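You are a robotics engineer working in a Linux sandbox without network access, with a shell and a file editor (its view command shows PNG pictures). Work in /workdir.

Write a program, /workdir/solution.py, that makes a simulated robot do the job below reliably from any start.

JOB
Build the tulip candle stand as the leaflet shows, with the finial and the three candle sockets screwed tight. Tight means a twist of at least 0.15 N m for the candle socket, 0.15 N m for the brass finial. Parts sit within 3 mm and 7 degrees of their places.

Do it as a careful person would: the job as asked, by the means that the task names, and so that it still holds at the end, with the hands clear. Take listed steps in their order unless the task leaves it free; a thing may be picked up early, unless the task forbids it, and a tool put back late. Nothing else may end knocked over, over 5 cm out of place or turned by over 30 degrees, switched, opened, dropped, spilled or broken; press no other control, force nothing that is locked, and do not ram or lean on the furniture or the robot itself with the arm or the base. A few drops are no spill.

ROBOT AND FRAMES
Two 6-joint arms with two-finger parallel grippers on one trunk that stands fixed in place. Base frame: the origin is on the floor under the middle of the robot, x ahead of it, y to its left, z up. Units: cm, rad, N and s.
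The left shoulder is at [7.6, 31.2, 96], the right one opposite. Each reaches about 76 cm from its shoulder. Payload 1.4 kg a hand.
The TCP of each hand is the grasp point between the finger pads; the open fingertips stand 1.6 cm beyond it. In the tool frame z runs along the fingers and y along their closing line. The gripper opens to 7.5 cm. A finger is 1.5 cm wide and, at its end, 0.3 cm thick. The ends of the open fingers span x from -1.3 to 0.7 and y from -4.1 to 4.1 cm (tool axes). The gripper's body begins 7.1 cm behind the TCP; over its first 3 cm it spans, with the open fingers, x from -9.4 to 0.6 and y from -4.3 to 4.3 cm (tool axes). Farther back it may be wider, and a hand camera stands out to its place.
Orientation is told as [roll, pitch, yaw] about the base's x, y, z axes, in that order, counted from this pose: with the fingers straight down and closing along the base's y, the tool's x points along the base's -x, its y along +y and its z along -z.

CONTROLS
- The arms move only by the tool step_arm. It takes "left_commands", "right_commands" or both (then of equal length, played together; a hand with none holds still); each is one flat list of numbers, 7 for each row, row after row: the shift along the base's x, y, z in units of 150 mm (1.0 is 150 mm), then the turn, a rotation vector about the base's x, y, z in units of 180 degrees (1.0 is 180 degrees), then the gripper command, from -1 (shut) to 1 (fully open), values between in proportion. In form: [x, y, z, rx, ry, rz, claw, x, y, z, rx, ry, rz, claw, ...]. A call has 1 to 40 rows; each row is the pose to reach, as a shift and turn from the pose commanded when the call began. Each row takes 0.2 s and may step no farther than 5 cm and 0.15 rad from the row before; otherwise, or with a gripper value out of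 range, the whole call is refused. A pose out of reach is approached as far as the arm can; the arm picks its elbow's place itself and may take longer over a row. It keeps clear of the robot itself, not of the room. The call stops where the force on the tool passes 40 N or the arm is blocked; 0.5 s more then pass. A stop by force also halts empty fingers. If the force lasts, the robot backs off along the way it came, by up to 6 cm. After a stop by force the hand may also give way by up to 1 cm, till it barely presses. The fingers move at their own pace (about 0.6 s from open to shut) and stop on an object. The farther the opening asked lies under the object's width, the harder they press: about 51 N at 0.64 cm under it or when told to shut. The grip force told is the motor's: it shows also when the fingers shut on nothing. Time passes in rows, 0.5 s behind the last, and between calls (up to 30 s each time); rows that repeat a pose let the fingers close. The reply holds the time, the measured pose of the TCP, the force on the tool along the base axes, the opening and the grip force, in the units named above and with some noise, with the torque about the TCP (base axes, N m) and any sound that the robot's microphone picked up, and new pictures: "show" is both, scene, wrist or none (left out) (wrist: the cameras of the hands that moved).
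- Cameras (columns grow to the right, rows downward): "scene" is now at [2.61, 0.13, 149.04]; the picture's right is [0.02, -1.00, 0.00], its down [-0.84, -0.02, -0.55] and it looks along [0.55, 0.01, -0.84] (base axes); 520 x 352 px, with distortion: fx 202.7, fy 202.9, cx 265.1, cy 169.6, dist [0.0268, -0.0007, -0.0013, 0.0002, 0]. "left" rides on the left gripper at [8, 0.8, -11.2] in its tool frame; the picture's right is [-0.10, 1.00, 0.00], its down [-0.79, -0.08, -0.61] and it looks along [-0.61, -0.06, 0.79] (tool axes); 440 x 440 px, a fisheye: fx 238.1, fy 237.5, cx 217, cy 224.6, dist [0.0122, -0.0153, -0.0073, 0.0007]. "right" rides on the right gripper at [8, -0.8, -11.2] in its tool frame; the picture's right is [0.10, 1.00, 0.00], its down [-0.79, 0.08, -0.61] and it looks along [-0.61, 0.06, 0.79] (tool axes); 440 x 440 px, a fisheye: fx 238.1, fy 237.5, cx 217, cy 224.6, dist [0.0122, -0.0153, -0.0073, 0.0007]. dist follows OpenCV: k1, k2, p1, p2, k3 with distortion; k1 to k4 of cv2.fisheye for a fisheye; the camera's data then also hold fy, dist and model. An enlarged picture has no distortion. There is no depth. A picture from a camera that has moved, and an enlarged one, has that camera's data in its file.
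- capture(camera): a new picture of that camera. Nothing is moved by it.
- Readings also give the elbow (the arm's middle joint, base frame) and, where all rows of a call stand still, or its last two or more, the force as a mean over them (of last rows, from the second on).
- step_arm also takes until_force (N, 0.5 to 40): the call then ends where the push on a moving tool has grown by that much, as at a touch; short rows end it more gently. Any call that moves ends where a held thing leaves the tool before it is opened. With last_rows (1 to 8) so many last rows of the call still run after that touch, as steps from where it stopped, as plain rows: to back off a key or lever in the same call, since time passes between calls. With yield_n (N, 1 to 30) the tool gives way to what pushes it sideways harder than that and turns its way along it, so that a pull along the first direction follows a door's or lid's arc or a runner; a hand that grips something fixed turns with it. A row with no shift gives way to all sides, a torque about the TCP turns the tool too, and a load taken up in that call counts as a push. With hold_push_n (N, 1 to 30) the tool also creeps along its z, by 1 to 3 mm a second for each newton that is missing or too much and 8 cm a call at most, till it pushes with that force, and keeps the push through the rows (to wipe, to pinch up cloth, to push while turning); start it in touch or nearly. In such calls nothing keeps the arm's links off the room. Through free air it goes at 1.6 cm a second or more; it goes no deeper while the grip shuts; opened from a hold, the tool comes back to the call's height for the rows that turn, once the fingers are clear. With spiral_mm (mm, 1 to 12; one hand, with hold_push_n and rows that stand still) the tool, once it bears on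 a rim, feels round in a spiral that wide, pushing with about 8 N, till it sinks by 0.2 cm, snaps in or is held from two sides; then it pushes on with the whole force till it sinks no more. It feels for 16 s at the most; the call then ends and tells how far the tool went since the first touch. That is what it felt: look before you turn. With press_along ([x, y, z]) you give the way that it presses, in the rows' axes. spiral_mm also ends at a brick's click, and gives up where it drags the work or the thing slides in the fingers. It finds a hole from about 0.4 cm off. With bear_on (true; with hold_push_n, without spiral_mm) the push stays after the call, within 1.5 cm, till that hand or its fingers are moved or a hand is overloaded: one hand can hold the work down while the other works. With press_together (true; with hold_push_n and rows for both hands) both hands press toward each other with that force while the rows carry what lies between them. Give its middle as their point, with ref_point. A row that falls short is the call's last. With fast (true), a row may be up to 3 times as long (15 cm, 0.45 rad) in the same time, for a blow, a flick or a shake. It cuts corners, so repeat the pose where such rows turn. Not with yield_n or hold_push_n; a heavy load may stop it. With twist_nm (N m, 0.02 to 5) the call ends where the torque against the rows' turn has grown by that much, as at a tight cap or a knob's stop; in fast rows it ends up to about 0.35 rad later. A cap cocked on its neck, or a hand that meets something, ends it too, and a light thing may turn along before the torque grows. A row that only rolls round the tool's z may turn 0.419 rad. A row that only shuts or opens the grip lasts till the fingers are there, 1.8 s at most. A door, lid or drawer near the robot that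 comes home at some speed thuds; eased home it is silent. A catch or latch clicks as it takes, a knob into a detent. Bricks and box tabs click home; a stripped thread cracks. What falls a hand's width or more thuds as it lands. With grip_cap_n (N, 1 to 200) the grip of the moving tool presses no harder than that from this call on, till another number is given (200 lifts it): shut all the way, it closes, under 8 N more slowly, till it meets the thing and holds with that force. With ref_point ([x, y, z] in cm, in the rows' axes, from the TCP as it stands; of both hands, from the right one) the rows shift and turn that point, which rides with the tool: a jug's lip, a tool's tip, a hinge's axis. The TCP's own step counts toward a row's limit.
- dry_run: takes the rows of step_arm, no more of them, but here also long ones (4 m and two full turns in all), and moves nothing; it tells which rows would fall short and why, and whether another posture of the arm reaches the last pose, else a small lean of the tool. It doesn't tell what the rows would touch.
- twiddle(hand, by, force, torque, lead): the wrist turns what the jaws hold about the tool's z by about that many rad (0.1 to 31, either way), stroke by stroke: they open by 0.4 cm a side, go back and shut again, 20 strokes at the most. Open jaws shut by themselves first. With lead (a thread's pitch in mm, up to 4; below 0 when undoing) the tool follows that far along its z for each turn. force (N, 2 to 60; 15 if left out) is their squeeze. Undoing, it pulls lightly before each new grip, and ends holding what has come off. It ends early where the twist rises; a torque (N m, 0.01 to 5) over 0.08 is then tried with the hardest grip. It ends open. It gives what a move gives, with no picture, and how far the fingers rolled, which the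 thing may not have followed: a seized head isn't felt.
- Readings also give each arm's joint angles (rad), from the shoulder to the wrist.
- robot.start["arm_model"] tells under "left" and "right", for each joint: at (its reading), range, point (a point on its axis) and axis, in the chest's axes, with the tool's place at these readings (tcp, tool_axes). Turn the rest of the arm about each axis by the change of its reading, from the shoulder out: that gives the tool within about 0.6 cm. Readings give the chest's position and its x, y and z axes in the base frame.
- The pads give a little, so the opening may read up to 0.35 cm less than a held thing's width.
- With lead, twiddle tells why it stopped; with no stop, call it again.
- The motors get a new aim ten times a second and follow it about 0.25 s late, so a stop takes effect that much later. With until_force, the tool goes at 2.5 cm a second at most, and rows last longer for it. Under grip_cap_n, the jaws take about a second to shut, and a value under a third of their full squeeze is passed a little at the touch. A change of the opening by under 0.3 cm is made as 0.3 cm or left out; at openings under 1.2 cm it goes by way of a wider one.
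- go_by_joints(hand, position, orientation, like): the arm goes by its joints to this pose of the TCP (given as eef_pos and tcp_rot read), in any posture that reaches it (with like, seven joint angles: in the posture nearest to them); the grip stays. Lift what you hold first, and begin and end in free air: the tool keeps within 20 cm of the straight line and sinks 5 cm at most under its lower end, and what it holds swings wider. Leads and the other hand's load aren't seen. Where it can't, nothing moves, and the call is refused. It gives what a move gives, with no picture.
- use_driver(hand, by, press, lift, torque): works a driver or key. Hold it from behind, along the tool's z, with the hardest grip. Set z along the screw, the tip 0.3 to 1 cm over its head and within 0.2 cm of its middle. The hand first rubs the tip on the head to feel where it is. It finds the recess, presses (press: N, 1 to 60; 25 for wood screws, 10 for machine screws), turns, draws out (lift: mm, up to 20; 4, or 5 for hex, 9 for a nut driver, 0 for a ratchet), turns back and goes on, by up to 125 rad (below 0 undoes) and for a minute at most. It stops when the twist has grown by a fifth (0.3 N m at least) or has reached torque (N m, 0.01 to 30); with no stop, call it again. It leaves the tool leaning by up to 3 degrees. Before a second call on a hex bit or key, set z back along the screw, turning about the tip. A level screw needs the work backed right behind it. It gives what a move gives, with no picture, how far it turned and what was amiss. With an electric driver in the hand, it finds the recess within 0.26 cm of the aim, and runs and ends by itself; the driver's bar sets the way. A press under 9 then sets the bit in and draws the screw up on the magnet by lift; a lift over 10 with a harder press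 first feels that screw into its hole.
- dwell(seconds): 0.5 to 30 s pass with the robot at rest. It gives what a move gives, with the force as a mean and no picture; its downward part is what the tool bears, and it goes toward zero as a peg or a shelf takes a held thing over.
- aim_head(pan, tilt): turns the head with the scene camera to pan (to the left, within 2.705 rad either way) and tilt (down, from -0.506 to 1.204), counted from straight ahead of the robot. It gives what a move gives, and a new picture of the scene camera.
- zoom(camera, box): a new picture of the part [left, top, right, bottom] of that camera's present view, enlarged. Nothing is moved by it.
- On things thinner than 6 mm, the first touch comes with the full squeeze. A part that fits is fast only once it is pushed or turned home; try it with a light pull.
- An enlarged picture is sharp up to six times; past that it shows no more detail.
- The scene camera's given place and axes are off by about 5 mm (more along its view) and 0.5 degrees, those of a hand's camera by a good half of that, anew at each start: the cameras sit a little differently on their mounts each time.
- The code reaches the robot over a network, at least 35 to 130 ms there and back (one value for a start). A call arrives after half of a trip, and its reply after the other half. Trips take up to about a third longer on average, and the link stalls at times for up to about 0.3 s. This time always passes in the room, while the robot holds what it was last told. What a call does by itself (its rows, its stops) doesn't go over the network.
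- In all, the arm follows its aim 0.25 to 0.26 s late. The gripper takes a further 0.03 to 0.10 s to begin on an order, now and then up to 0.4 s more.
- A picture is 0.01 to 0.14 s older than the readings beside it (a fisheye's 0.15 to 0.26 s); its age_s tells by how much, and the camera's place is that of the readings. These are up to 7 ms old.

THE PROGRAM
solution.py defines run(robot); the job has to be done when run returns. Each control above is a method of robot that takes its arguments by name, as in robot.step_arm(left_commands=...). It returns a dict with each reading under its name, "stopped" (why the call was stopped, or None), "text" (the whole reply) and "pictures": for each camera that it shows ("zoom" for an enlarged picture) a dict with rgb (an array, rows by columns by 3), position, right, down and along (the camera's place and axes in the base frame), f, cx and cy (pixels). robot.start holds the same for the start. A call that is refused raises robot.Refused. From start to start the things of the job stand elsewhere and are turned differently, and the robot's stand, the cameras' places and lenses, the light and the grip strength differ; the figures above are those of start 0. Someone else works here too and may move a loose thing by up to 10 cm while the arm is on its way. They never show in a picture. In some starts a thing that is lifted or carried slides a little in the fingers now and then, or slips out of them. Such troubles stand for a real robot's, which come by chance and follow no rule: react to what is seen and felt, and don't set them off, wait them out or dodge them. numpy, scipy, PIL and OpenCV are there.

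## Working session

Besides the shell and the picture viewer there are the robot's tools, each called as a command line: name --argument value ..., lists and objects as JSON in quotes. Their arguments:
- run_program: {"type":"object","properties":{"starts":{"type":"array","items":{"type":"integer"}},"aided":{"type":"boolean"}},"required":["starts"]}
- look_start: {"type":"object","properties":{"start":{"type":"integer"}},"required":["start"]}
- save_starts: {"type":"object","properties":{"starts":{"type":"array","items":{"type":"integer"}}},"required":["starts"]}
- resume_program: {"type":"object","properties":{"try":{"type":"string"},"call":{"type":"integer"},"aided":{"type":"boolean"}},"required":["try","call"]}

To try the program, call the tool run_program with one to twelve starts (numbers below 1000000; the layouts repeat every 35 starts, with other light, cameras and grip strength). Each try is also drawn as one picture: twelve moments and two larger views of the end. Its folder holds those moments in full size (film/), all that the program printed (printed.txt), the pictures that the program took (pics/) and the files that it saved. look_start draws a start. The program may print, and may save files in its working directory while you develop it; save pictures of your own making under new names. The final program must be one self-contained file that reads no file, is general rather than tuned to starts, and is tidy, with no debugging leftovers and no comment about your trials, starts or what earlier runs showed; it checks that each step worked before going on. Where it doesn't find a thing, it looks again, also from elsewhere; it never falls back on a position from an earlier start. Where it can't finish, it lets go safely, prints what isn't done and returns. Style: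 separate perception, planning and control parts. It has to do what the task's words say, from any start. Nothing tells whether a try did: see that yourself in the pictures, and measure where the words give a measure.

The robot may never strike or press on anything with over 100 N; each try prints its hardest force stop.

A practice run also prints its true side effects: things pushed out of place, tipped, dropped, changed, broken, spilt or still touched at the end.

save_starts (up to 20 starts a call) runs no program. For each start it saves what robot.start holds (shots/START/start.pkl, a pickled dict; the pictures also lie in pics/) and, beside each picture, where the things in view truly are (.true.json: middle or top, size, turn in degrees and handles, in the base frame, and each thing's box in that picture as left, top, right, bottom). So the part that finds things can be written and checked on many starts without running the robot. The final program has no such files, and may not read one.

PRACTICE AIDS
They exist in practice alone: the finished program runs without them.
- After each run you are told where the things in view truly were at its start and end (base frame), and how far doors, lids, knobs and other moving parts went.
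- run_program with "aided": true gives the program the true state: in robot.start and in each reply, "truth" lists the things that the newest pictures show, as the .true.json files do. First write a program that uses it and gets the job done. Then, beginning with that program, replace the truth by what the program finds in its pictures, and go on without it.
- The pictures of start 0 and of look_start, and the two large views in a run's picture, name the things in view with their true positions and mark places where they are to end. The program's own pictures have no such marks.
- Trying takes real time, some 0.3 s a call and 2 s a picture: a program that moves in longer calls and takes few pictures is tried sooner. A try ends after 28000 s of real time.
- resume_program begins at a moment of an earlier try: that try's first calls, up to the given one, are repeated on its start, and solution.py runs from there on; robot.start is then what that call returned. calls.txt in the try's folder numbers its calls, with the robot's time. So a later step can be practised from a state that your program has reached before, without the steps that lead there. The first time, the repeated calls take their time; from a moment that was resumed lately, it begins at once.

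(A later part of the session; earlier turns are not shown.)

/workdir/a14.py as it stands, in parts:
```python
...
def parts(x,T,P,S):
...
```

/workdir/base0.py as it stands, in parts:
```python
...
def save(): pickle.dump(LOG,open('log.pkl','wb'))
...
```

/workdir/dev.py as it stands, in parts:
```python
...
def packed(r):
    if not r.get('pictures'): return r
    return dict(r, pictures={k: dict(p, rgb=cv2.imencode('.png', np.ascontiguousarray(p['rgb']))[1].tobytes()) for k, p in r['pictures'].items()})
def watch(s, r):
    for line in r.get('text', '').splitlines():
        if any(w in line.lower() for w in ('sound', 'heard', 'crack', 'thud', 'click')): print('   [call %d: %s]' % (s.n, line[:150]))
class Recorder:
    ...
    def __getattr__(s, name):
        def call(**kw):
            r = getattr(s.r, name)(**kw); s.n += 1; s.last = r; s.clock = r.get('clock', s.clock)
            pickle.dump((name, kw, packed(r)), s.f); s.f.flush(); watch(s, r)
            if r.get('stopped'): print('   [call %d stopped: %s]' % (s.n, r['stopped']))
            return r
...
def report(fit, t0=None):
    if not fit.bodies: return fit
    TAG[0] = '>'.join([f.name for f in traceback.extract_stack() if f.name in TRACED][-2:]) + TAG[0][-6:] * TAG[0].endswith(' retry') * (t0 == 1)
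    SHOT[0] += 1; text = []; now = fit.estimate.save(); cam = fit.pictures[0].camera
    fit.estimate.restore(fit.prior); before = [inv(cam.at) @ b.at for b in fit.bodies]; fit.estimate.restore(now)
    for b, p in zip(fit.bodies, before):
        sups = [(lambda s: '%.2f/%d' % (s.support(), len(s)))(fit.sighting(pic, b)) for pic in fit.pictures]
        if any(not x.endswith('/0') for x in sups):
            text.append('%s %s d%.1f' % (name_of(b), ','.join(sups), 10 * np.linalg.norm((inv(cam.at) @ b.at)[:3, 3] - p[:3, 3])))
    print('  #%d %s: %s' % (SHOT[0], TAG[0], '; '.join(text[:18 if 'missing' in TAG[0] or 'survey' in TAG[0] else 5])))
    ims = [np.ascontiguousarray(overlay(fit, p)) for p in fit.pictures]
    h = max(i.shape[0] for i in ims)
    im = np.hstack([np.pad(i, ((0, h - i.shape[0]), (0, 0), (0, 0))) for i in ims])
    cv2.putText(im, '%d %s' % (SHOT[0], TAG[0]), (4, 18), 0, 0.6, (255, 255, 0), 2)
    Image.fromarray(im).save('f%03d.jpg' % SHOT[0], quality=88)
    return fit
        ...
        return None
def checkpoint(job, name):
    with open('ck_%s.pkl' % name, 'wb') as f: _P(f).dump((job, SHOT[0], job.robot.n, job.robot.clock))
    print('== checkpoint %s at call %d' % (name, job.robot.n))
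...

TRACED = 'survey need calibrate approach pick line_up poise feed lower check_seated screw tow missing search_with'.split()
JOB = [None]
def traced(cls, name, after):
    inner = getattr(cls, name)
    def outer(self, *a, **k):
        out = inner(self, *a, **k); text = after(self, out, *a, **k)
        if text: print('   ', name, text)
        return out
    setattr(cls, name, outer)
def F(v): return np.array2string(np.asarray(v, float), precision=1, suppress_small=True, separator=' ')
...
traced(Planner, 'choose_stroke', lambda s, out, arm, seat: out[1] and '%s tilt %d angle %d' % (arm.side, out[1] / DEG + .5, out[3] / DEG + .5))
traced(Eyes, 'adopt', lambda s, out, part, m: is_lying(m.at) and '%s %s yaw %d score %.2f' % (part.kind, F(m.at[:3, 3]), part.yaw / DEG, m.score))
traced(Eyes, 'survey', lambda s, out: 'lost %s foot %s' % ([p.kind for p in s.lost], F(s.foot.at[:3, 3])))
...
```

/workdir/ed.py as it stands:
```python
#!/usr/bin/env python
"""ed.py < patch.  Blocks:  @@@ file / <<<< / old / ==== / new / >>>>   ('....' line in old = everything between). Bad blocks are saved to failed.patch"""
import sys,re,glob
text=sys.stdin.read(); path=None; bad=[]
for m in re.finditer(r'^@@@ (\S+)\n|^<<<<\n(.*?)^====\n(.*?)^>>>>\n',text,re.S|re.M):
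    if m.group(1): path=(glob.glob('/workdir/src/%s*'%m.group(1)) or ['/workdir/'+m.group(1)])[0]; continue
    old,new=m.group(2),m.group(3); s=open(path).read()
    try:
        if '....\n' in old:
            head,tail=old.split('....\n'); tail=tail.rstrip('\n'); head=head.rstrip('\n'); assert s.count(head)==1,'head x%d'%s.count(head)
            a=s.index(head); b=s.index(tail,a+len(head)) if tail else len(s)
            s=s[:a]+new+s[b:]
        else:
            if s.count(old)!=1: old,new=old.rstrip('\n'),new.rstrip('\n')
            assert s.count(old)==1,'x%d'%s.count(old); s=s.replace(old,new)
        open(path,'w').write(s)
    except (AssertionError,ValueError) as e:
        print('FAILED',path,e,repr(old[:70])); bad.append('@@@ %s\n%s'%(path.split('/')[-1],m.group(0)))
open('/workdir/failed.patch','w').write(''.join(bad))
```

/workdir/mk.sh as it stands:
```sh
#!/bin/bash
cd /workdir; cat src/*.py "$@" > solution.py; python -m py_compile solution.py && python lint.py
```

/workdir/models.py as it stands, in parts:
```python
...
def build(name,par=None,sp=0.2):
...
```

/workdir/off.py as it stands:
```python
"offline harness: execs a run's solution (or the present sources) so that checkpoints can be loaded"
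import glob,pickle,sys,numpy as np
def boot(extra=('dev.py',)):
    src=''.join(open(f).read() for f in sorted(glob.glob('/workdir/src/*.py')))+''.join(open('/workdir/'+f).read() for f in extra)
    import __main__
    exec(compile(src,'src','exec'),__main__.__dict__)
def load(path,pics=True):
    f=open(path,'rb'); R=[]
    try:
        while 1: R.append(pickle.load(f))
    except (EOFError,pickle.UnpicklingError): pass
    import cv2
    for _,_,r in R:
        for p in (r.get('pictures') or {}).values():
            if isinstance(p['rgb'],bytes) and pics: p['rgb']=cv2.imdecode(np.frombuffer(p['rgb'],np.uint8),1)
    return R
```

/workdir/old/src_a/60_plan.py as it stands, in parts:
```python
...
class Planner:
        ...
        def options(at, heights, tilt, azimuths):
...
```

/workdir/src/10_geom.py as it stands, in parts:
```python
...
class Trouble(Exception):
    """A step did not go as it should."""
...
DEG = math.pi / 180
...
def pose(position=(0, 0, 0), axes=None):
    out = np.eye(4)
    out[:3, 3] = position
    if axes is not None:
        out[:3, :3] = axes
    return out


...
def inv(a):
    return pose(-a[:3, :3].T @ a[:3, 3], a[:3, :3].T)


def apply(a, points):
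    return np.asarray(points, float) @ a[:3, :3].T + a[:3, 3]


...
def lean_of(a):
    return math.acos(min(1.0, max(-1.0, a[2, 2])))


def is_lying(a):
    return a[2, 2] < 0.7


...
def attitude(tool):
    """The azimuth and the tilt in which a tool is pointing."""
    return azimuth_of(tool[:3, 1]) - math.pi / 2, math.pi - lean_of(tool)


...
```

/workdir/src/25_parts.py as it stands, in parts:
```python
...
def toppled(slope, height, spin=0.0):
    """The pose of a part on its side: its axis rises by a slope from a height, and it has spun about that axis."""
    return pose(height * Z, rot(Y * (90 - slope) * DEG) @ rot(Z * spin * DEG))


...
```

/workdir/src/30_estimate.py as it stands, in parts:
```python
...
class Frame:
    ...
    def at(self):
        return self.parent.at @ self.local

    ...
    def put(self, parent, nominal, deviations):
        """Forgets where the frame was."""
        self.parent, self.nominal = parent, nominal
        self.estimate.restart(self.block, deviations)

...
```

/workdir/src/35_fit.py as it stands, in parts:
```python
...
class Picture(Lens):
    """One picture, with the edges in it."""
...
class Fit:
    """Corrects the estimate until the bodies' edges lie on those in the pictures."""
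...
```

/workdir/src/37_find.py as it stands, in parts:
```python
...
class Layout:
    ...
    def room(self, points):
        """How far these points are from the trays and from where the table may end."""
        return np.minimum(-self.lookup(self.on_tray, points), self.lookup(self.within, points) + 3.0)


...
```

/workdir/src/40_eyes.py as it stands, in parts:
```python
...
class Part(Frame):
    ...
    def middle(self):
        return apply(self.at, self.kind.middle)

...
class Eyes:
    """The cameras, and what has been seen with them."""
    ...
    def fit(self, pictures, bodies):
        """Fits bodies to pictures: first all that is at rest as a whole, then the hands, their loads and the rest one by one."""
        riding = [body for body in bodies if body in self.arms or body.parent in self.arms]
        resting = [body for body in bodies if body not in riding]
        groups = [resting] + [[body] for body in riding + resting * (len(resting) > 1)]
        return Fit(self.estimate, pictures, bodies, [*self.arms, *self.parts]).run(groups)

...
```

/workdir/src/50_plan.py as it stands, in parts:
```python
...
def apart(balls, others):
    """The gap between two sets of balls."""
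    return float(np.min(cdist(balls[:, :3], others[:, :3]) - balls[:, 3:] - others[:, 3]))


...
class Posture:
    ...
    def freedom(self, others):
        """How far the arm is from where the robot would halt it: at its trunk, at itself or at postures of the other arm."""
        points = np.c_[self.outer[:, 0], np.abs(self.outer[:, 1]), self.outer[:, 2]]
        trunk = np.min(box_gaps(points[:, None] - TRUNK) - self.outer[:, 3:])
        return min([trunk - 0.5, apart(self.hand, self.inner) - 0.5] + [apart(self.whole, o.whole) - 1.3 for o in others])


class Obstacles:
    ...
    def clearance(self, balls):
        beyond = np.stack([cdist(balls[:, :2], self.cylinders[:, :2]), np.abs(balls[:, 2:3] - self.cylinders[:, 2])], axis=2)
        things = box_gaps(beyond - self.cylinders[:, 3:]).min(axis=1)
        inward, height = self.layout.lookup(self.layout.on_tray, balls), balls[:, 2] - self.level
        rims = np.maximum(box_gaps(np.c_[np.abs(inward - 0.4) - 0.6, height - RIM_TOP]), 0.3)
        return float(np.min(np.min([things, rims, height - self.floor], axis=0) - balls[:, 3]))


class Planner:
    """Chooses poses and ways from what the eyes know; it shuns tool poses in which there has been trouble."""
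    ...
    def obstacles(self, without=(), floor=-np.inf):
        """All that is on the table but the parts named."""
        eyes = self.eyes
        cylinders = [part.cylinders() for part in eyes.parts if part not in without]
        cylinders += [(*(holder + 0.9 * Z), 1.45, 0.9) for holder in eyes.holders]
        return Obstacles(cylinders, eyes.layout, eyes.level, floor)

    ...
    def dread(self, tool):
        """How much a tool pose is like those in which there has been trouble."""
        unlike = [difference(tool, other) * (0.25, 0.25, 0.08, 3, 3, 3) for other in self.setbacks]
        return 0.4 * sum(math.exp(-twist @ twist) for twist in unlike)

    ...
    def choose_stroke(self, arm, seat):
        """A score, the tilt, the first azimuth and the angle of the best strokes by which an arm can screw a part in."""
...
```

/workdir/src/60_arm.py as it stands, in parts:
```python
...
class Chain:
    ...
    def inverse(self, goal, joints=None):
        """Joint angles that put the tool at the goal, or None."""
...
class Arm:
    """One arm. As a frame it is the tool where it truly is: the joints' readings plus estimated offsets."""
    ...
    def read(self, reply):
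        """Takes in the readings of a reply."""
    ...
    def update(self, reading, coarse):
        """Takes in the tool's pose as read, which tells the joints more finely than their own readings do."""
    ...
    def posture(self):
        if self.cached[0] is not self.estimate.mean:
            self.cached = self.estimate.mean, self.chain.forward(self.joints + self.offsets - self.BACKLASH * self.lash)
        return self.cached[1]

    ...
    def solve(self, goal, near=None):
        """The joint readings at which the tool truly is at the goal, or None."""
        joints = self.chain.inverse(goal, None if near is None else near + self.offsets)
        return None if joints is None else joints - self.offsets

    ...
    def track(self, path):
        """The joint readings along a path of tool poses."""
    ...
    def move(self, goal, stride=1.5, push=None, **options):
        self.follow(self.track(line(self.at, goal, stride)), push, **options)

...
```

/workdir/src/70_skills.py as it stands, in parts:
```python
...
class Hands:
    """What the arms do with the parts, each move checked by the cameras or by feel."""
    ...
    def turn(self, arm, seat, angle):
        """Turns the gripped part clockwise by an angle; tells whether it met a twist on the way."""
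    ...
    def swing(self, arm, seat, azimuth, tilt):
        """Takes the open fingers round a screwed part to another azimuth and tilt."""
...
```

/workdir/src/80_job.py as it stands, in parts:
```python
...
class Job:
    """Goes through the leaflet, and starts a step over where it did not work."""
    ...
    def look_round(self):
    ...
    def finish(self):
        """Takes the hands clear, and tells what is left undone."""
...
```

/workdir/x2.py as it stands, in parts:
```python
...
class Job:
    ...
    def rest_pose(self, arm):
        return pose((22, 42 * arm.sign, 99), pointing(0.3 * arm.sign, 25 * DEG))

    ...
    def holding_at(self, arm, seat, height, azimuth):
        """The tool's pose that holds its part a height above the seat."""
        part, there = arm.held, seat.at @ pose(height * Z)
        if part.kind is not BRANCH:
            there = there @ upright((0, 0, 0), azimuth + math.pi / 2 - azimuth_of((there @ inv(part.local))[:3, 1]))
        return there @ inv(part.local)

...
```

View /workdir/v/a.png

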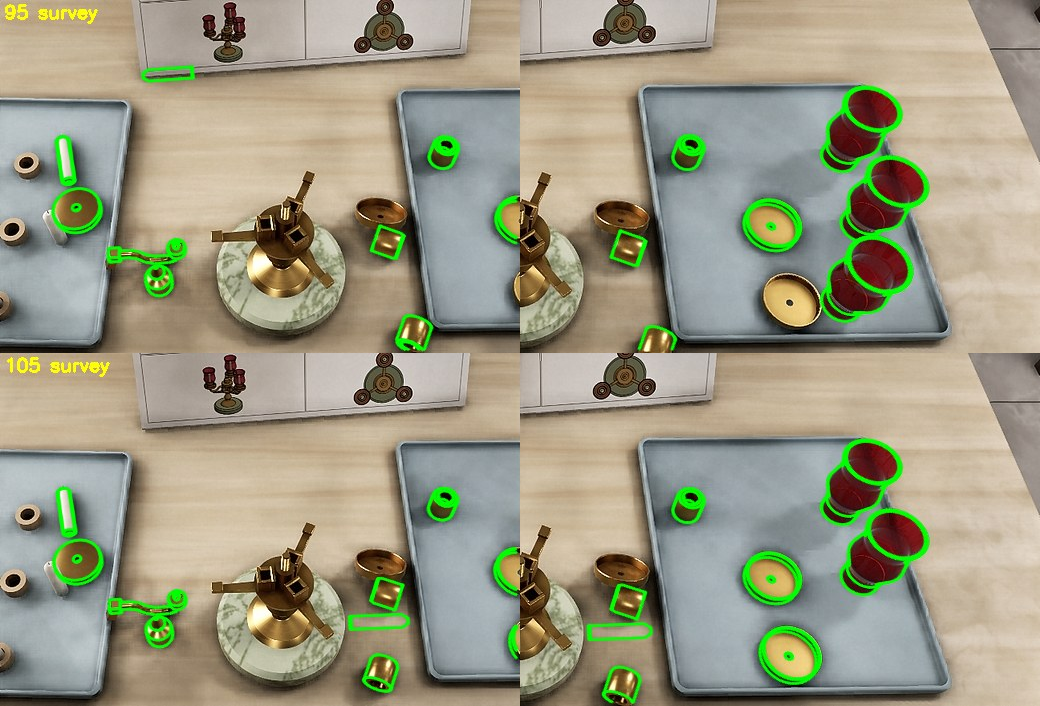

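```bash
cd /workdir; ./ed.py <<'E'
@@@ 40
<<<<
    def cylinders(self):
....
    def slips(self, amounts):
====
>>>>
<<<<
            if all(match.gap(other) > (-0.3 if other.kind in kinds else -1.5) for other in self.loose):
                place = next((place for place in places if match.gap(place[0]) < -0.3), None)
====
            if all(gap_between(match, other) > (-0.3 if other.kind in kinds else -2.5) for other in self.loose):
                place = next((place for place in places if gap_between(match, place[0]) < -0.3), None)
>>>>
@@@ 37
<<<<
    def gap(self, part):
....
def uncovered(picture, parts):
====

def gap_between(one, other):
    """How far apart two parts or matches are, seen from above."""
    one, other = (thing.kind.cylinders(thing.at) for thing in (one, other))
    return np.min(cdist(one[:, :2], other[:, :2]) - one[:, 3:4] - other[:, 3])


>>>>
@@@ 25
<<<<
    def __repr__(self):
====
    def cylinders(self, at):
        """Upright cylinders (x, y, z, radius, half the height) that stand for it at a pose."""
        x, y, radius, low, high = self.bulk.T
        if not is_lying(at):
            return np.c_[apply(at, np.c_[x, y, (low + high) / 2]), radius, (high - low) / 2 + radius * math.sin(lean_of(at))]
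        inset = np.minimum(radius, high - low) / 2
        return np.vstack([np.c_[apply(at, np.c_[x, y, z]), radius, radius] for z in np.linspace(low + inset, high - inset, 5)])

    def __repr__(self):
>>>>
<<<<
falls=[toppled(3.3, 0.45, 92.5), toppled(3.3, 0.45, -92.5)])
====

              falls=[toppled(slope, 0.45, spin) for slope in (3.3, 65) for spin in (92.5, -92.5)])
>>>>
<<<<
tip_height=0.15, squeeze=25, likeness=0.6, count=1)
====
tip_height=0.15, squeeze=25, likeness=0.6, count=1,
            falls=[toppled(65, 1.1)])
>>>>
<<<<
tip_height=0.15, squeeze=20, likeness=0.45)
====
tip_height=0.15, squeeze=20, likeness=0.45,
           falls=[toppled(63, 1.25)])
>>>>
<<<<
    """The pose of a part on its side: its axis rises by a slope from a height, and it has spun about that axis."""
====
    """The pose of a part that has tipped: its axis rises by a slope from a height, and it has spun about that axis."""
>>>>
@@@ 50
<<<<
[part.cylinders() for part in eyes.parts
====
[part.kind.cylinders(part.at) for part in eyes.parts
>>>>
<<<<
        resting = part.rest @ inv(part.local)
====
        resting = (part.rest if is_lying(part.rest) else np.eye(4)) @ inv(part.local)
>>>>
E
sed -i 's/ \+$//' src/25_parts.py
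python - <<'E'
s=open('/workdir/dev.py').read()
s=s.replace("pickle.dump((name, kw, packed(r)), s.f); s.f.flush(); watch(s, r)","""if s.f.tell() > 30e6: s.f.close(); s.f = open('rec.pkl.%05d' % s.n, 'wb')
            pickle.dump((name, kw, packed(r)), s.f); s.f.flush(); watch(s, r)""")
s=s.replace("def checkpoint(job, name):","""def _pic_state(p): return {k: v for k, v in p.__dict__.items() if k not in ('slope', 'maps', 'tints')}
def _pic_set(p, d):
    p.__dict__.update(d); p.maps = {}
    tone = cv2.GaussianBlur(np.sqrt(p.rgb.astype(np.float32) + 12), (0, 0), 0.9)
    p.slope = [cv2.Sobel(tone, cv2.CV_32F, *order, ksize=3) / 8 for order in ((1, 0), (0, 1))]
Picture.__getstate__, Picture.__setstate__ = _pic_state, _pic_set
def checkpoint(job, name):""")
s=s.replace("missing search_with'.split()","missing search_with examine check_round'.split()")
s=s.replace("text[:18 if 'missing' in TAG[0] or 'survey' in TAG[0] else 5]","text[:18 if any(w in TAG[0] for w in ('missing', 'survey', 'check_round')) else 5]")
s=s.replace("""traced(Eyes, 'adopt', lambda s, out, part, m: is_lying(m.at) and '%s %s yaw %d score %.2f' % (part.kind, F(m.at[:3, 3]), part.yaw / DEG, m.score))""",
"""traced(Eyes, 'adopt', lambda s, out, part, m: bool(s.background) and '%s %s lean %d yaw %d score %.2f' % (part.kind, F(m.at[:3, 3]), lean_of(m.at) / DEG, part.yaw / DEG, m.score))
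def nearest_truth(part):
    ts = [t for t in JOB[0].robot.truth.values() if part.kind.name.split()[-1] in t['name']]
    t = min(ts, key=lambda t: np.linalg.norm(np.array(t['centre'][:2]) - part.middle[:2]), default=None)
    return t and (t['centre'], t.get('tilt'), t.get('yaw'))
QUIET = [False]
_examine = Eyes.examine
def examine_logged(s, part, pictures):
    QUIET[0] = True
    try: _examine(s, part, pictures)
    finally: QUIET[0] = False
    report(Fit(s.estimate, pictures, [part], [*s.arms, *s.parts]))
    print('    examined', part.kind, 'OK' if part in s.parts else 'REJECTED', F(part.middle), 'lean %d yaw %d' % (lean_of(part.at) / DEG, part.yaw / DEG), nearest_truth(part))
Eyes.examine = examine_logged""")
s=s.replace("    if not fit.bodies: return fit\n","    if not fit.bodies or QUIET[0]: return fit\n")
s=s.replace("            if r.get('stopped'): print(","""            if r.get('truth'): s.truth = {i: t for i, t in enumerate(list(r['truth']) + list(s.truth.values())[:16])}
            if any('out of reach' in k for k in r): print('   [call %d fell short]' % s.n)
            if r.get('stopped'): print(""")
open('/workdir/dev.py','w').write(s)
s=open('/workdir/off.py').read()
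s=s.replace("""    f=open(path,'rb'); R=[]
    try:
        while 1: R.append(pickle.load(f))
    except (EOFError,pickle.UnpicklingError): pass
""","""    R=[]
    for name in sorted(glob.glob(path+'*')):
        f=open(name,'rb')
        try:
            while 1: R.append(pickle.load(f))
        except (EOFError,pickle.UnpicklingError): pass
""")
open('/workdir/off.py','w').write(s)
E
./mk.sh dev.py; sed -n '/^BRANCH/,/^GLASS/p' src/25_parts.py; ls runs/021_start42/ | grep -v jpg
```

```text
unused globals ['COUNT', 'REC', 'os', 'things', 'time']
unused members ['colour', 'last', 'np', 'persistent_id']
unknown attrs ['apply', 'as_euler', 'as_matrix', 'as_rotvec', 'default_rng', 'equations', 'from_euler', 'from_matrix', 'from_rotvec', 'fromarray', 'laplace']
long lines 23
BRANCH = Kind('branch', branch_shape(),
              [(0, 0, 0.8, 0, PEG_TOP), (1.6, 0, 0.7, 1.9, 3.0), (3.0, 0, 0.7, 0.8, 2.3), (4.4, 0, 0.7, 0.4, 1.2),
               (CUP_REACH, 0, 0.9, 0.6, CUP_TOP), (CUP_REACH, 0, 0.3, CUP_TOP, CUP_STUD_TOP)],
              weight=0.8, grip_radius=0.88, tip_height=2.3, squeeze=200, likeness=0.33, grip_at=CUP_REACH,
              mark=(3.3, 0, 1.2), stored=branch_shape().box((-1.0, 1.0), (-1.0, 1.0), (0, 1.8), edges=False),
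              yaws=np.arange(0, 360, 10) * DEG,
              falls=[toppled(slope, 0.45, spin) for slope in (3.3, 65) for spin in (92.5, -92.5)])
DISC = Kind('locking disc', turned([(0.42, 0.01), (0.42, 0), (2.59, 0), (2.59, 0.9), (0.42, 1.1), (0.42, 0.01)]),
            [(0, 0, 2.6, 0, 1.1)], weight=0.8, grip_radius=2.59, tip_height=0.15, squeeze=25, likeness=0.6, count=1,
            falls=[toppled(65, 1.1)])
FINIAL = Kind('finial', turned([(0, 0), (1.33, 0), (1.33, 1.8), (0.5, 2.41), (0.78, 3.09), (0.13, 4.3), (0, 4.3)]),
              [(0, 0, 1.35, 0, 2.1), (0, 0, 0.8, 2.1, 4.3)], weight=0.5, grip_radius=1.33, tip_height=0.35, squeeze=32,
              likeness=0.45, count=1, mark=(0, 0, 1.2), falls=[toppled(0, 1.33)], screws=True)
PAN = Kind('wax pan', turned([(0.36, 0.01), (0.36, 0), (2.78, 0), (2.78, 0.96), (2.66, 0.96), (2.66, 0.2), (0.36, 0.2),
                              (0.36, 0.01)]),
           [(0, 0, 2.8, 0, 1.0)], weight=0.3, grip_radius=2.78, tip_height=0.15, squeeze=20, likeness=0.45,
           falls=[toppled(63, 1.25)])
SOCKET = Kind('candle socket', turned([(0, 0), (1.435, 0), (1.435, 2.4), (1.28, 2.7), (0.9, 2.7), (0.75, 2.52), (0.75, 1.2),
                                       (0, 1.2)], smooth=(2, 5)),
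              [(0, 0, 1.45, 0, 2.7)], weight=0.5, grip_radius=1.435, tip_height=1.25, squeeze=32, likeness=0.6,
              falls=[toppled(0, 1.435)], screws=True)
CANDLE = Kind('candle', candle_shape(), [(0, 0, 0.7, 0, 6.7)], weight=0.1, grip_radius=0.7, tip_height=2.8, squeeze=12,
              likeness=0.38, tint='wax', stored=candle_shape().lathe([(0, 0), (1.385, 0), (1.385, 1.4), (0.7, 1.4)]),
              falls=[toppled(0, 0.7)])
GLASS = Kind('glass', turned([(1.7, 0.01), (1.7, 0), (1.88, 0), (1.88, 1.68), (1.88, 2.19), (2.76, 4.34), (2.52, 5.66),
calls.txt
film.png
log.txt
printed.txt
rec.pkl
solution.py
```

```bash
cd /workdir; cat a9.py; ls runs/014_start*/rec.pkl; ls shots/11
```

```text
"survey test on recorded runs: kinds at true places"
from off import *; boot(('dev.py',))
import os,time; os.chdir('/workdir/v')
def head(path,n=8):
    f=open(path,'rb'); R=[pickle.load(f) for _ in range(n)]
    for _,_,r in R:
        for p in (r.get('pictures') or {}).values():
            if isinstance(p['rgb'],bytes): p['rgb']=cv2.imdecode(np.frombuffer(p['rgb'],np.uint8),1)
    return R
class Fake:
    Refused=ValueError
    def __init__(s,R,z): s.R=R; s.start=R[0][2]; s.z=z
    def go_by_joints(s,**k): return s.R[1 if k['hand']=='left' else 2][2]
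    def aim_head(s,**k): return s.R[3][2]
    def zoom(s,**k): return s.R[s.z.pop(0)][2]
NAMES={'pan': PAN, 'candle': CANDLE, 'glass': GLASS, 'disc': DISC, 'socket': SOCKET, 'finial': FINIAL,'foot':FOOT,'branch':BRANCH}
ALL=[]; _search=search
def search(*a,**k):
    m=_search(*a,**k); ALL.extend(m); return m
Eyes.fit=_run
for run in sys.argv[1:]:
    R=head('/workdir/runs/%s/rec.pkl'%run); est=Estimate(); link=Link(Fake(R,[5,4,6] if run.startswith('014') else [4,5,6])); arms=[Arm(link,s,est) for s in ('left','right')]
    eyes=Eyes(link,est,arms); link.call('go_by_joints',hand='right'); t=time.time(); ALL.clear()
    eyes.map_table(0,1); eyes.survey(); T={}
    for r in R:
        for th in r[2].get('truth',[]): T[(th['name'],round(th['centre'][0]/3),round(th['centre'][1]/3))]=th
    out=[]
    for th in T.values():
        kind=NAMES.get(th['name'].split()[-1])
        if not kind: continue
        c=np.array(th['centre'])
        if kind is BRANCH: c=c-3.46*heading(th['yaw']*DEG)
        p=min(eyes.parts,key=lambda p:np.linalg.norm(p.at[:2,3]-c[:2]))
        if p.kind is not kind or np.linalg.norm(p.at[:2,3]-c[:2])>2.2: out.append('WRONG %s->%s %.1f'%(kind,p.kind,np.linalg.norm(p.at[:2,3]-c[:2])))
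        if kind in (PAN,DISC,SOCKET,FINIAL):
            ks=(PAN,DISC) if kind in (PAN,DISC) else (SOCKET,FINIAL)
            out.append('%s %s'%(kind.name.split()[-1][:3],'/'.join('%.2f'%max([m.score for m in ALL if m.kind is k and np.linalg.norm(m.at[:2,3]-c[:2])<2]+[0]) for k in ks)))
    print(run,'%.0fs'%(time.time()-t),'lost',[p.kind for p in eyes.lost],'; '.join(sorted(out)))
runs/014_start0/rec.pkl
runs/014_start1/rec.pkl
runs/014_start2/rec.pkl
runs/014_start3/rec.pkl
runs/014_start4/rec.pkl
runs/014_start5/rec.pkl
runs/014_start6/rec.pkl
runs/014_start7/rec.pkl
runs/014_start8/rec.pkl
runs/014_start9/rec.pkl
pics
start.pkl
```

```bash
cd /workdir; cat > dry.py <<'E'
"kinematic dry run of the whole job on recorded surveys: dry.py DX RUN..."
from off import *; boot(())
import os,time,traceback
def head(path,n=8):
    f=open(path,'rb'); R=[pickle.load(f) for _ in range(n)]
    for _,_,r in R:
        for p in (r.get('pictures') or {}).values():
            if isinstance(p['rgb'],bytes): p['rgb']=cv2.imdecode(np.frombuffer(p['rgb'],np.uint8),1)
    return R
class Fake:
    Refused=ValueError
    def __init__(s,R,z): s.R=R; s.start=R[0][2]; s.z=z
    def go_by_joints(s,**k): return s.R[1 if k['hand']=='left' else 2][2]
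    def aim_head(s,**k): return s.R[3][2]
    def zoom(s,**k): return s.R[s.z.pop(0)][2]
class NoFit:
    def support(s,*a): return 1
    def undo(s): pass
    def retry(s,*a): pass
    def promising(s,*a): pass
J=[None]; LOW=[]
def follow(arm,track,*a,**k):
    plan=J[0].plan; others=[plan.posture(plan.other(arm))]
    fr=min(plan.posture(arm,j).freedom(others) for j in track[::2]+track[-1:])
    if fr<0: LOW.append('%s:%.1f'%('>'.join(f.name for f in traceback.extract_stack()[-4:-1]),fr))
    arm.joints=arm.aim=track[-1]; arm.cached=(None,None); arm.force=arm.torque=np.zeros(3); ROWS[0]+=len(track)
ROWS=[0]
def grip(arm,opening,squeeze=None): arm.opening=arm.width=min(opening,7.5)
def clasp(h,arm,kind,sq): arm.opening=0; arm.width=2*kind.grip_radius-0.08
def feed(h,arm,seat,az): arm.move(holding_at(arm.held,seat,0,az))
def screw(h,arm,seat):
    _,tilt,first,angle=h.plan.choose_stroke(arm,seat)
    if tilt is None: raise Trouble('no room to turn')
    NOTE.append('%s t%d a%d'%(arm.side[0],tilt/DEG+.5,angle/DEG+.5))
    h.swing(arm,seat,first,tilt); h.turn(arm,seat,angle); h.swing(arm,seat,first-angle/2,max(tilt,20*DEG))
NOTE=[]
dx=float(sys.argv[1]); saved={c:dict(c.__dict__) for c in (Eyes,Arm,Hands,Planner)}
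for run in sys.argv[2:]:
    for c,d in saved.items():
        for k,v in d.items():
            if callable(v) or isinstance(v,staticmethod): setattr(c,k,v)
    R=head('/workdir/runs/014_start%s/rec.pkl'%run); job=J[0]=Job(Fake(R,[5,4,6])); eyes=job.eyes; t=time.time(); LOW.clear(); NOTE.clear(); ROWS[0]=0
    job.look_round(); print(run,'lost',[p.kind for p in eyes.lost],'nearest x %.1f'%(dx+min(p.at[0,3] for p in eyes.loose)),'%.0f s'%(time.time()-t))
    for p in eyes.parts: p.nominal[0,3]+=dx
    eyes.layout.CORNER=eyes.layout.CORNER+(dx,0); eyes.layout.trays=[t+(dx,0) for t in eyes.layout.trays]
    Arm.follow=follow; Arm.grip=grip; Arm.settle=lambda a,g,*k: a.move(g); Arm.slacken=lambda a,g: a.move(g)
    Hands.clasp=clasp; Hands.feed=Hands.lower=feed; Hands.screw=screw
    for n in 'whole zoom check_round remember survey search_with map_trays'.split(): setattr(Eyes,n,lambda *a,**k:None)
    Eyes.fit=Eyes.look=lambda *a,**k:NoFit(); Eyes.missing=lambda s:[]
    def wrapw(*a,_w=Planner.watching):
        v=_w(*a)
        if v is None: NOTE.append('NOWATCH')
        return v
    Planner.watching=wrapw
    def wrapf(s,parts,seat=None,_w=Planner.choose_fetch):
        v=_w(s,parts,seat)
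        if v is None or abs(v[2]/DEG-30)>1: NOTE.append('%s:%s'%(parts and parts[0].kind,v and '%s%d'%(v[0].side[0],v[2]/DEG+.5)))
        return v
    Planner.choose_fetch=wrapf
    job.look_round=lambda:None; job.ATTEMPTS=2
    for a in job.arms: follow(a,[a.chain.inverse(job.plan.rest_pose(a))])
    try: job.build()
    except Trouble as e: print('GAVE UP',e)
    job.finish(); print('   %.0f s rows %d'%(time.time()-t,ROWS[0]),NOTE,LOW,flush=True)
E
(timeout 560 python dry.py 0 1 3 5 > v/d1.txt 2>&1 & timeout 560 python dry.py 0 7 0 2 > v/d2.txt 2>&1; wait); cut -c1-500 v/d1.txt v/d2.txt
```

```text
1 lost [glass, wax pan, candle socket] nearest x 31.4 18 s
Traceback (most recent call last):
  File "/workdir/dry.py", line 62, in <module>
    try: job.build()
         ~~~~~~~~~^^
  File "src", line 2625, in build
  File "src", line 2619, in assemble
  File "src", line 2479, in insist
  File "src", line 2595, in mount
  File "src", line 2239, in line_up
  File "/workdir/dry.py", line 51, in wrapw
    v=_w(*a)
  File "src", line 1626, in watching
TypeError: can't multiply sequence by non-int of type 'numpy.bool'
7 lost [glass, wax pan, candle socket] nearest x 27.1 18 s
Traceback (most recent call last):
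  File "/workdir/dry.py", line 62, in <module>
    try: job.build()
         ~~~~~~~~~^^
  File "src", line 2625, in build
  File "src", line 2619, in assemble
  File "src", line 2479, in insist
  File "src", line 2595, in mount
  File "src", line 2239, in line_up
  File "/workdir/dry.py", line 51, in wrapw
    v=_w(*a)
  File "src", line 1626, in watching
TypeError: can't multiply sequence by non-int of type 'numpy.bool'
```

```bash
cd /workdir; ./ed.py <<'E'
@@@ 50
<<<<
                    options += [(min(gap, 3.5) - cost - self.dread(at), at)] * (gap > 2.0)
====
                    if gap > 2.0:
                        options.append((min(gap, 3.5) - cost - self.dread(at), at))
>>>>
E
sed -i 's/eyes.map_table(0,1); eyes.survey()/eyes.turn_head(0,1); eyes.map_trays(); eyes.survey()/' a9.py; python a9.py 014_start1 014_start7 2>&1 | cut -c1-400; python - <<'E'
import sys; sys.path.insert(0,'/workdir')
import off,numpy as np
from PIL import Image
R=off.load('/workdir/runs/014_start1/rec.pkl')
Image.fromarray(np.hstack([R[k][2]['pictures']['zoom']['rgb'][:340] for k in (4,5,6)])).save('/workdir/v/a.png')
E
```

```text
    survey lost [glass, wax pan, candle socket] foot [46.5 -9.5 74. ]
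014_start1 11s lost [glass, wax pan, candle socket] WRONG candle socket->candle socket 9.3; WRONG glass->glass 9.3; WRONG wax pan->wax pan 9.2; dis 0.52/1.01; pan 0.00/0.00; pan 0.52/0.64; pan 0.61/0.72; soc 0.00/0.59; soc 0.78/0.64
    survey lost [glass, wax pan, candle socket] foot [42.2 -3.1 74. ]
014_start7 14s lost [glass, wax pan, candle socket] WRONG candle socket->candle socket 9.2; WRONG glass->glass 9.1; WRONG wax pan->wax pan 9.1; dis 0.52/0.73; pan 0.00/0.00; pan 0.60/0.69; pan 0.77/0.75; soc 0.00/0.00; soc 0.89/0.73
```

View /workdir/v/a.png

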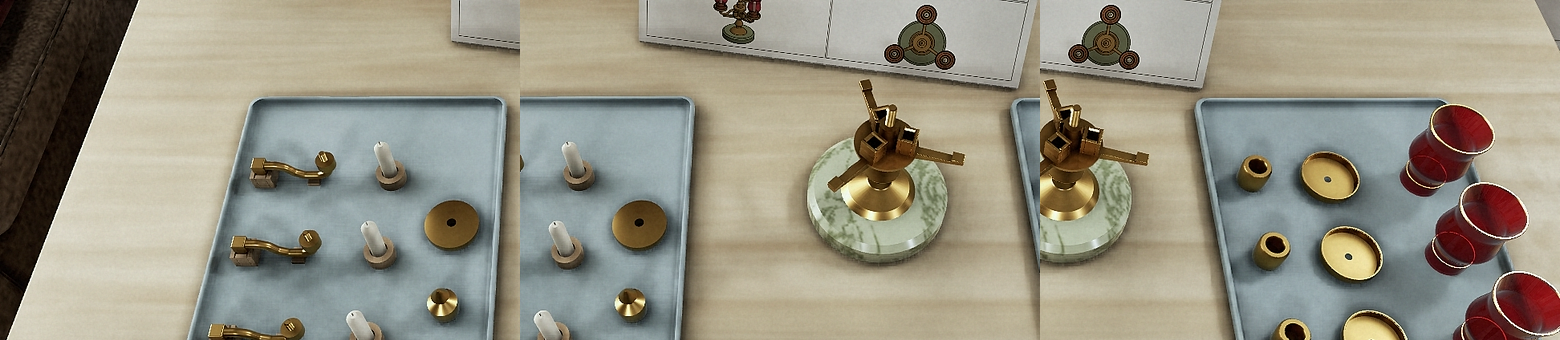

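```bash
cd /workdir; python - <<'E'
s=open('dry.py').read()
s=s.replace("    job.look_round(); print(","""    job.look_round()
    for th in [t for r in R for t in r[2].get('truth',[])]:
        c=np.array(th['centre']); p=next((p for p in eyes.lost if p.kind.name.split()[-1]==th['name'].split()[-1] and p.kind.round),None)
        if p and min(np.linalg.norm(q.at[:2,3]-c[:2]) for q in eyes.parts)>3:
            p.put(eyes.table,pose((c[0],c[1],0.6)),np.zeros(6)); eyes.lost.remove(p); eyes.parts.append(p)
    print(""")
open('dry.py','w').write(s)
E
(timeout 570 python dry.py 0 1 3 5 > v/d1.txt 2>&1 & timeout 570 python dry.py 0 7 0 2 > v/d2.txt 2>&1; wait); cut -c1-600 v/d1.txt v/d2.txt
```

```text
1 lost [] nearest x 30.8 17 s
Trouble: the right arm has no free way
Trouble: the right arm has no free way
GAVE UP no attempt worked
Not done: 3 x candle, 3 x glass
   55 s rows 2887 ['l t5 a180', 'wax pan:r25', 'r t5 a180', 'r t5 a180', 'r t5 a180'] []
3 lost [] nearest x 36.7 18 s
The candle stand is built.
   63 s rows 3589 ['l t5 a180', 'r t30 a140', 'r t25 a140', 'r t5 a180', 'glass:r35'] []
5 lost [] nearest x 36.3 15 s
The candle stand is built.
   59 s rows 3654 ['l t5 a180', 'r t15 a160', 'r t10 a160', 'r t5 a180'] []
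7 lost [] nearest x 26.3 17 s
Trouble: the left arm has no free way
Trouble: the right arm has no free way
The candle stand is built.
   67 s rows 3913 ['l t5 a180', 'r t5 a180', 'r t5 a180', 'r t5 a180'] []
0 lost [] nearest x 36.4 19 s
The candle stand is built.
   65 s rows 3601 ['branch:l35', 'locking disc:l35', 'l t20 a160', 'candle socket:r35', 'r t35 a160', 'r t25 a160', 'r t5 a180', 'candle:l35'] []
2 lost [] nearest x 40.8 19 s
The candle stand is built.
   61 s rows 3564 ['branch:l40', 'branch:l35', 'l t25 a140', 'r t25 a140', 'r t25 a140', 'r t5 a180', 'candle:l40', 'glass:r35'] []
```

```bash
cd /workdir; python - <<'E'
s=open('dry.py').read()
s=s.replace("    job.look_round=lambda:None;","""    def wrapr(s,arm,goal,_w=Planner.route):
        try: return _w(s,arm,goal)
        except Trouble:
            np.set_printoptions(precision=1,suppress=True); oth=[s.posture(s.other(arm))]; room=s.obstacles([arm.held],floor=1.5)
            print('   route fail','>'.join(f.name for f in traceback.extract_stack()[-5:-1]),arm.side,arm.held,'other',s.other(arm).at[:3,3])
            for j in (arm.joints,arm.solve(goal)):
                P=s.posture(arm,j); print('      ',P.at[:3,3],np.array(attitude(P.at))/DEG,'room %.2f self %.1f other %.1f clear %.1f'%(arm.chain.room(j),P.freedom([]),P.freedom(oth),room.clearance(P.balls)))
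            raise
    Planner.route=wrapr
    job.look_round=lambda:None;""")
open('dry.py','w').write(s)
E
(timeout 570 python dry.py 0 1 > v/d1.txt 2>&1 & timeout 570 python dry.py 0 7 > v/d2.txt 2>&1; wait); cut -c1-300 v/d1.txt v/d2.txt
```

```text
1 lost [] nearest x 30.8 18 s
   route fail insist>mount>line_up>go right None other [ 30.4 -12.9  98.2]
       [ 22. -42.  99.] [-17.2  25. ] room 0.47 self 3.8 other 3.8 clear 15.4
       [ 16.2 -13.4  92.9] [ 4.2 45. ] room 0.55 self 3.8 other 3.8 clear 11.0
Trouble: the right arm has no free way
   route fail insist>mount>line_up>go right None other [ 30.6 -12.8  98.2]
       [ 22. -42.  99.] [-17.2  25. ] room 0.47 self 3.8 other 3.8 clear 15.4
       [ 16.2 -13.4  92.9] [ 4.2 45. ] room 0.55 self 3.8 other 3.8 clear 11.0
Trouble: the right arm has no free way
GAVE UP no attempt worked
Not done: 3 x candle, 3 x glass
   56 s rows 2887 ['l t5 a180', 'wax pan:r25', 'r t5 a180', 'r t5 a180', 'r t5 a180'] []
7 lost [] nearest x 26.3 18 s
   route fail insist>mount>line_up>go left None other [30.1  5.2 96.6]
       [22. 42. 99.] [17.2 25. ] room 0.47 self 3.7 other 3.7 clear 21.2
       [20.1  2.2 90.9] [14.6 45. ] room 0.39 self 2.2 other 2.0 clear 3.0
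Trouble: the left arm has no free way
   route fail insist>mount>line_up>go right None other [ 22.9  -6.8 101.4]
       [ 22. -42.  99.] [-17.2  25. ] room 0.47 self 3.8 other 3.8 clear 13.8
       [ 12.9 -10.6  95.7] [23. 40.] room 0.56 self 1.8 other 1.6 clear 8.4
Trouble: the right arm has no free way
The candle stand is built.
   64 s rows 3913 ['l t5 a180', 'r t5 a180', 'r t5 a180', 'r t5 a180'] []
```

```bash
cd /workdir; python - <<'E'
s=open('dry.py').read()
s=s.replace("            for j in (arm.joints,arm.solve(goal)):","            for j in np.linspace(arm.joints,arm.solve(goal),7):")
s=s.replace("room.clearance(P.balls)))","room.clearance(P.balls)),'hand-inner %.1f'%apart(P.hand,P.inner),np.round(j,2).tolist())")
open('dry.py','w').write(s)
E
(timeout 570 python dry.py 0 7 > v/d2.txt 2>&1; wait); cut -c1-300 v/d2.txt
```

```text
7 lost [] nearest x 26.3 11 s
   route fail insist>mount>line_up>go left None other [30.1  5.2 96.6]
       [22. 42. 99.] [17.2 25. ] room 0.47 self 3.7 other 3.7 clear 21.2 hand-inner 4.2 [-0.7, -0.5, 2.17, 1.07, 1.4, -0.37]
       [25.5 37.2 97.8] [18.6 18.7] room 0.47 self 2.9 other 2.9 clear 17.5 hand-inner 3.4 [-0.35, -0.38, 2.13, 1.07, 1.56, -0.03]
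       [28.1 31.3 96.6] [19.7 16.6] room 0.47 self 4.7 other 4.7 clear 13.9 hand-inner 5.2 [-0.01, -0.27, 2.1, 1.06, 1.72, 0.31]
       [29.2 24.5 95.2] [20.5 20.1] room 0.48 self 8.2 other 5.3 clear 10.7 hand-inner 8.7 [0.34, -0.15, 2.06, 1.06, 1.88, 0.65]
       [28.5 16.9 93.7] [20.7 27.2] room 0.48 self 11.8 other -3.8 clear 3.0 hand-inner 13.0 [0.69, -0.03, 2.03, 1.05, 2.04, 0.99]
       [25.6  9.3 92.2] [19.3 35.8] room 0.48 self 8.1 other -3.0 clear 0.0 hand-inner 15.0 [1.04, 0.09, 1.99, 1.05, 2.19, 1.33]
       [20.1  2.2 90.9] [14.6 45. ] room 0.39 self 2.2 other 2.0 clear 3.0 hand-inner 16.5 [1.38, 0.2, 1.96, 1.05, 2.35, 1.67]
Trouble: the left arm has no free way
   route fail insist>mount>line_up>go right None other [ 22.9  -6.8 101.4]
       [ 22. -42.  99.] [-17.2  25. ] room 0.47 self 3.8 other 3.8 clear 13.8 hand-inner 4.3 [-0.7, -0.5, 2.17, 1.07, 1.4, -0.37]
       [ 24.4 -36.2  98.1] [-10.9  22.5] room 0.48 self 2.1 other 2.1 clear 13.0 hand-inner 2.6 [-0.32, -0.5, 2.2, 1.05, 1.54, -0.13]
       [ 25.1 -30.2  97.3] [-4.7 22.4] room 0.50 self 1.5 other 1.5 clear 12.7 hand-inner 2.0 [0.05, -0.51, 2.23, 1.04, 1.67, 0.1]
       [ 24.3 -24.3  96.7] [ 1.5 24.6] room 0.51 self 1.9 other 1.9 clear 9.7 hand-inner 2.4 [0.43, -0.51, 2.26, 1.02, 1.8, 0.34]
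       [ 21.8 -18.8  96.1] [ 8.  28.7] room 0.53 self 3.2 other -2.8 clear 4.4 hand-inner 3.7 [0.81, -0.51, 2.29, 1.01, 1.93, 0.58]
       [ 18.  -14.2  95.8] [15. 34.] room 0.54 self 5.3 other -2.0 clear 3.0 hand-inner 5.8 [1.18, -0.51, 2.32, 0.99, 2.07, 0.81]
       [ 12.9 -10.6  95.7] [23. 40.] room 0.56 self 1.8 other 1.6 clear 8.4 hand-inner 7.8 [1.56, -0.52, 2.36, 0.98, 2.2, 1.05]
Trouble: the right arm has no free way
The candle stand is built.
   55 s rows 3913 ['l t5 a180', 'r t5 a180', 'r t5 a180', 'r t5 a180'] []
```

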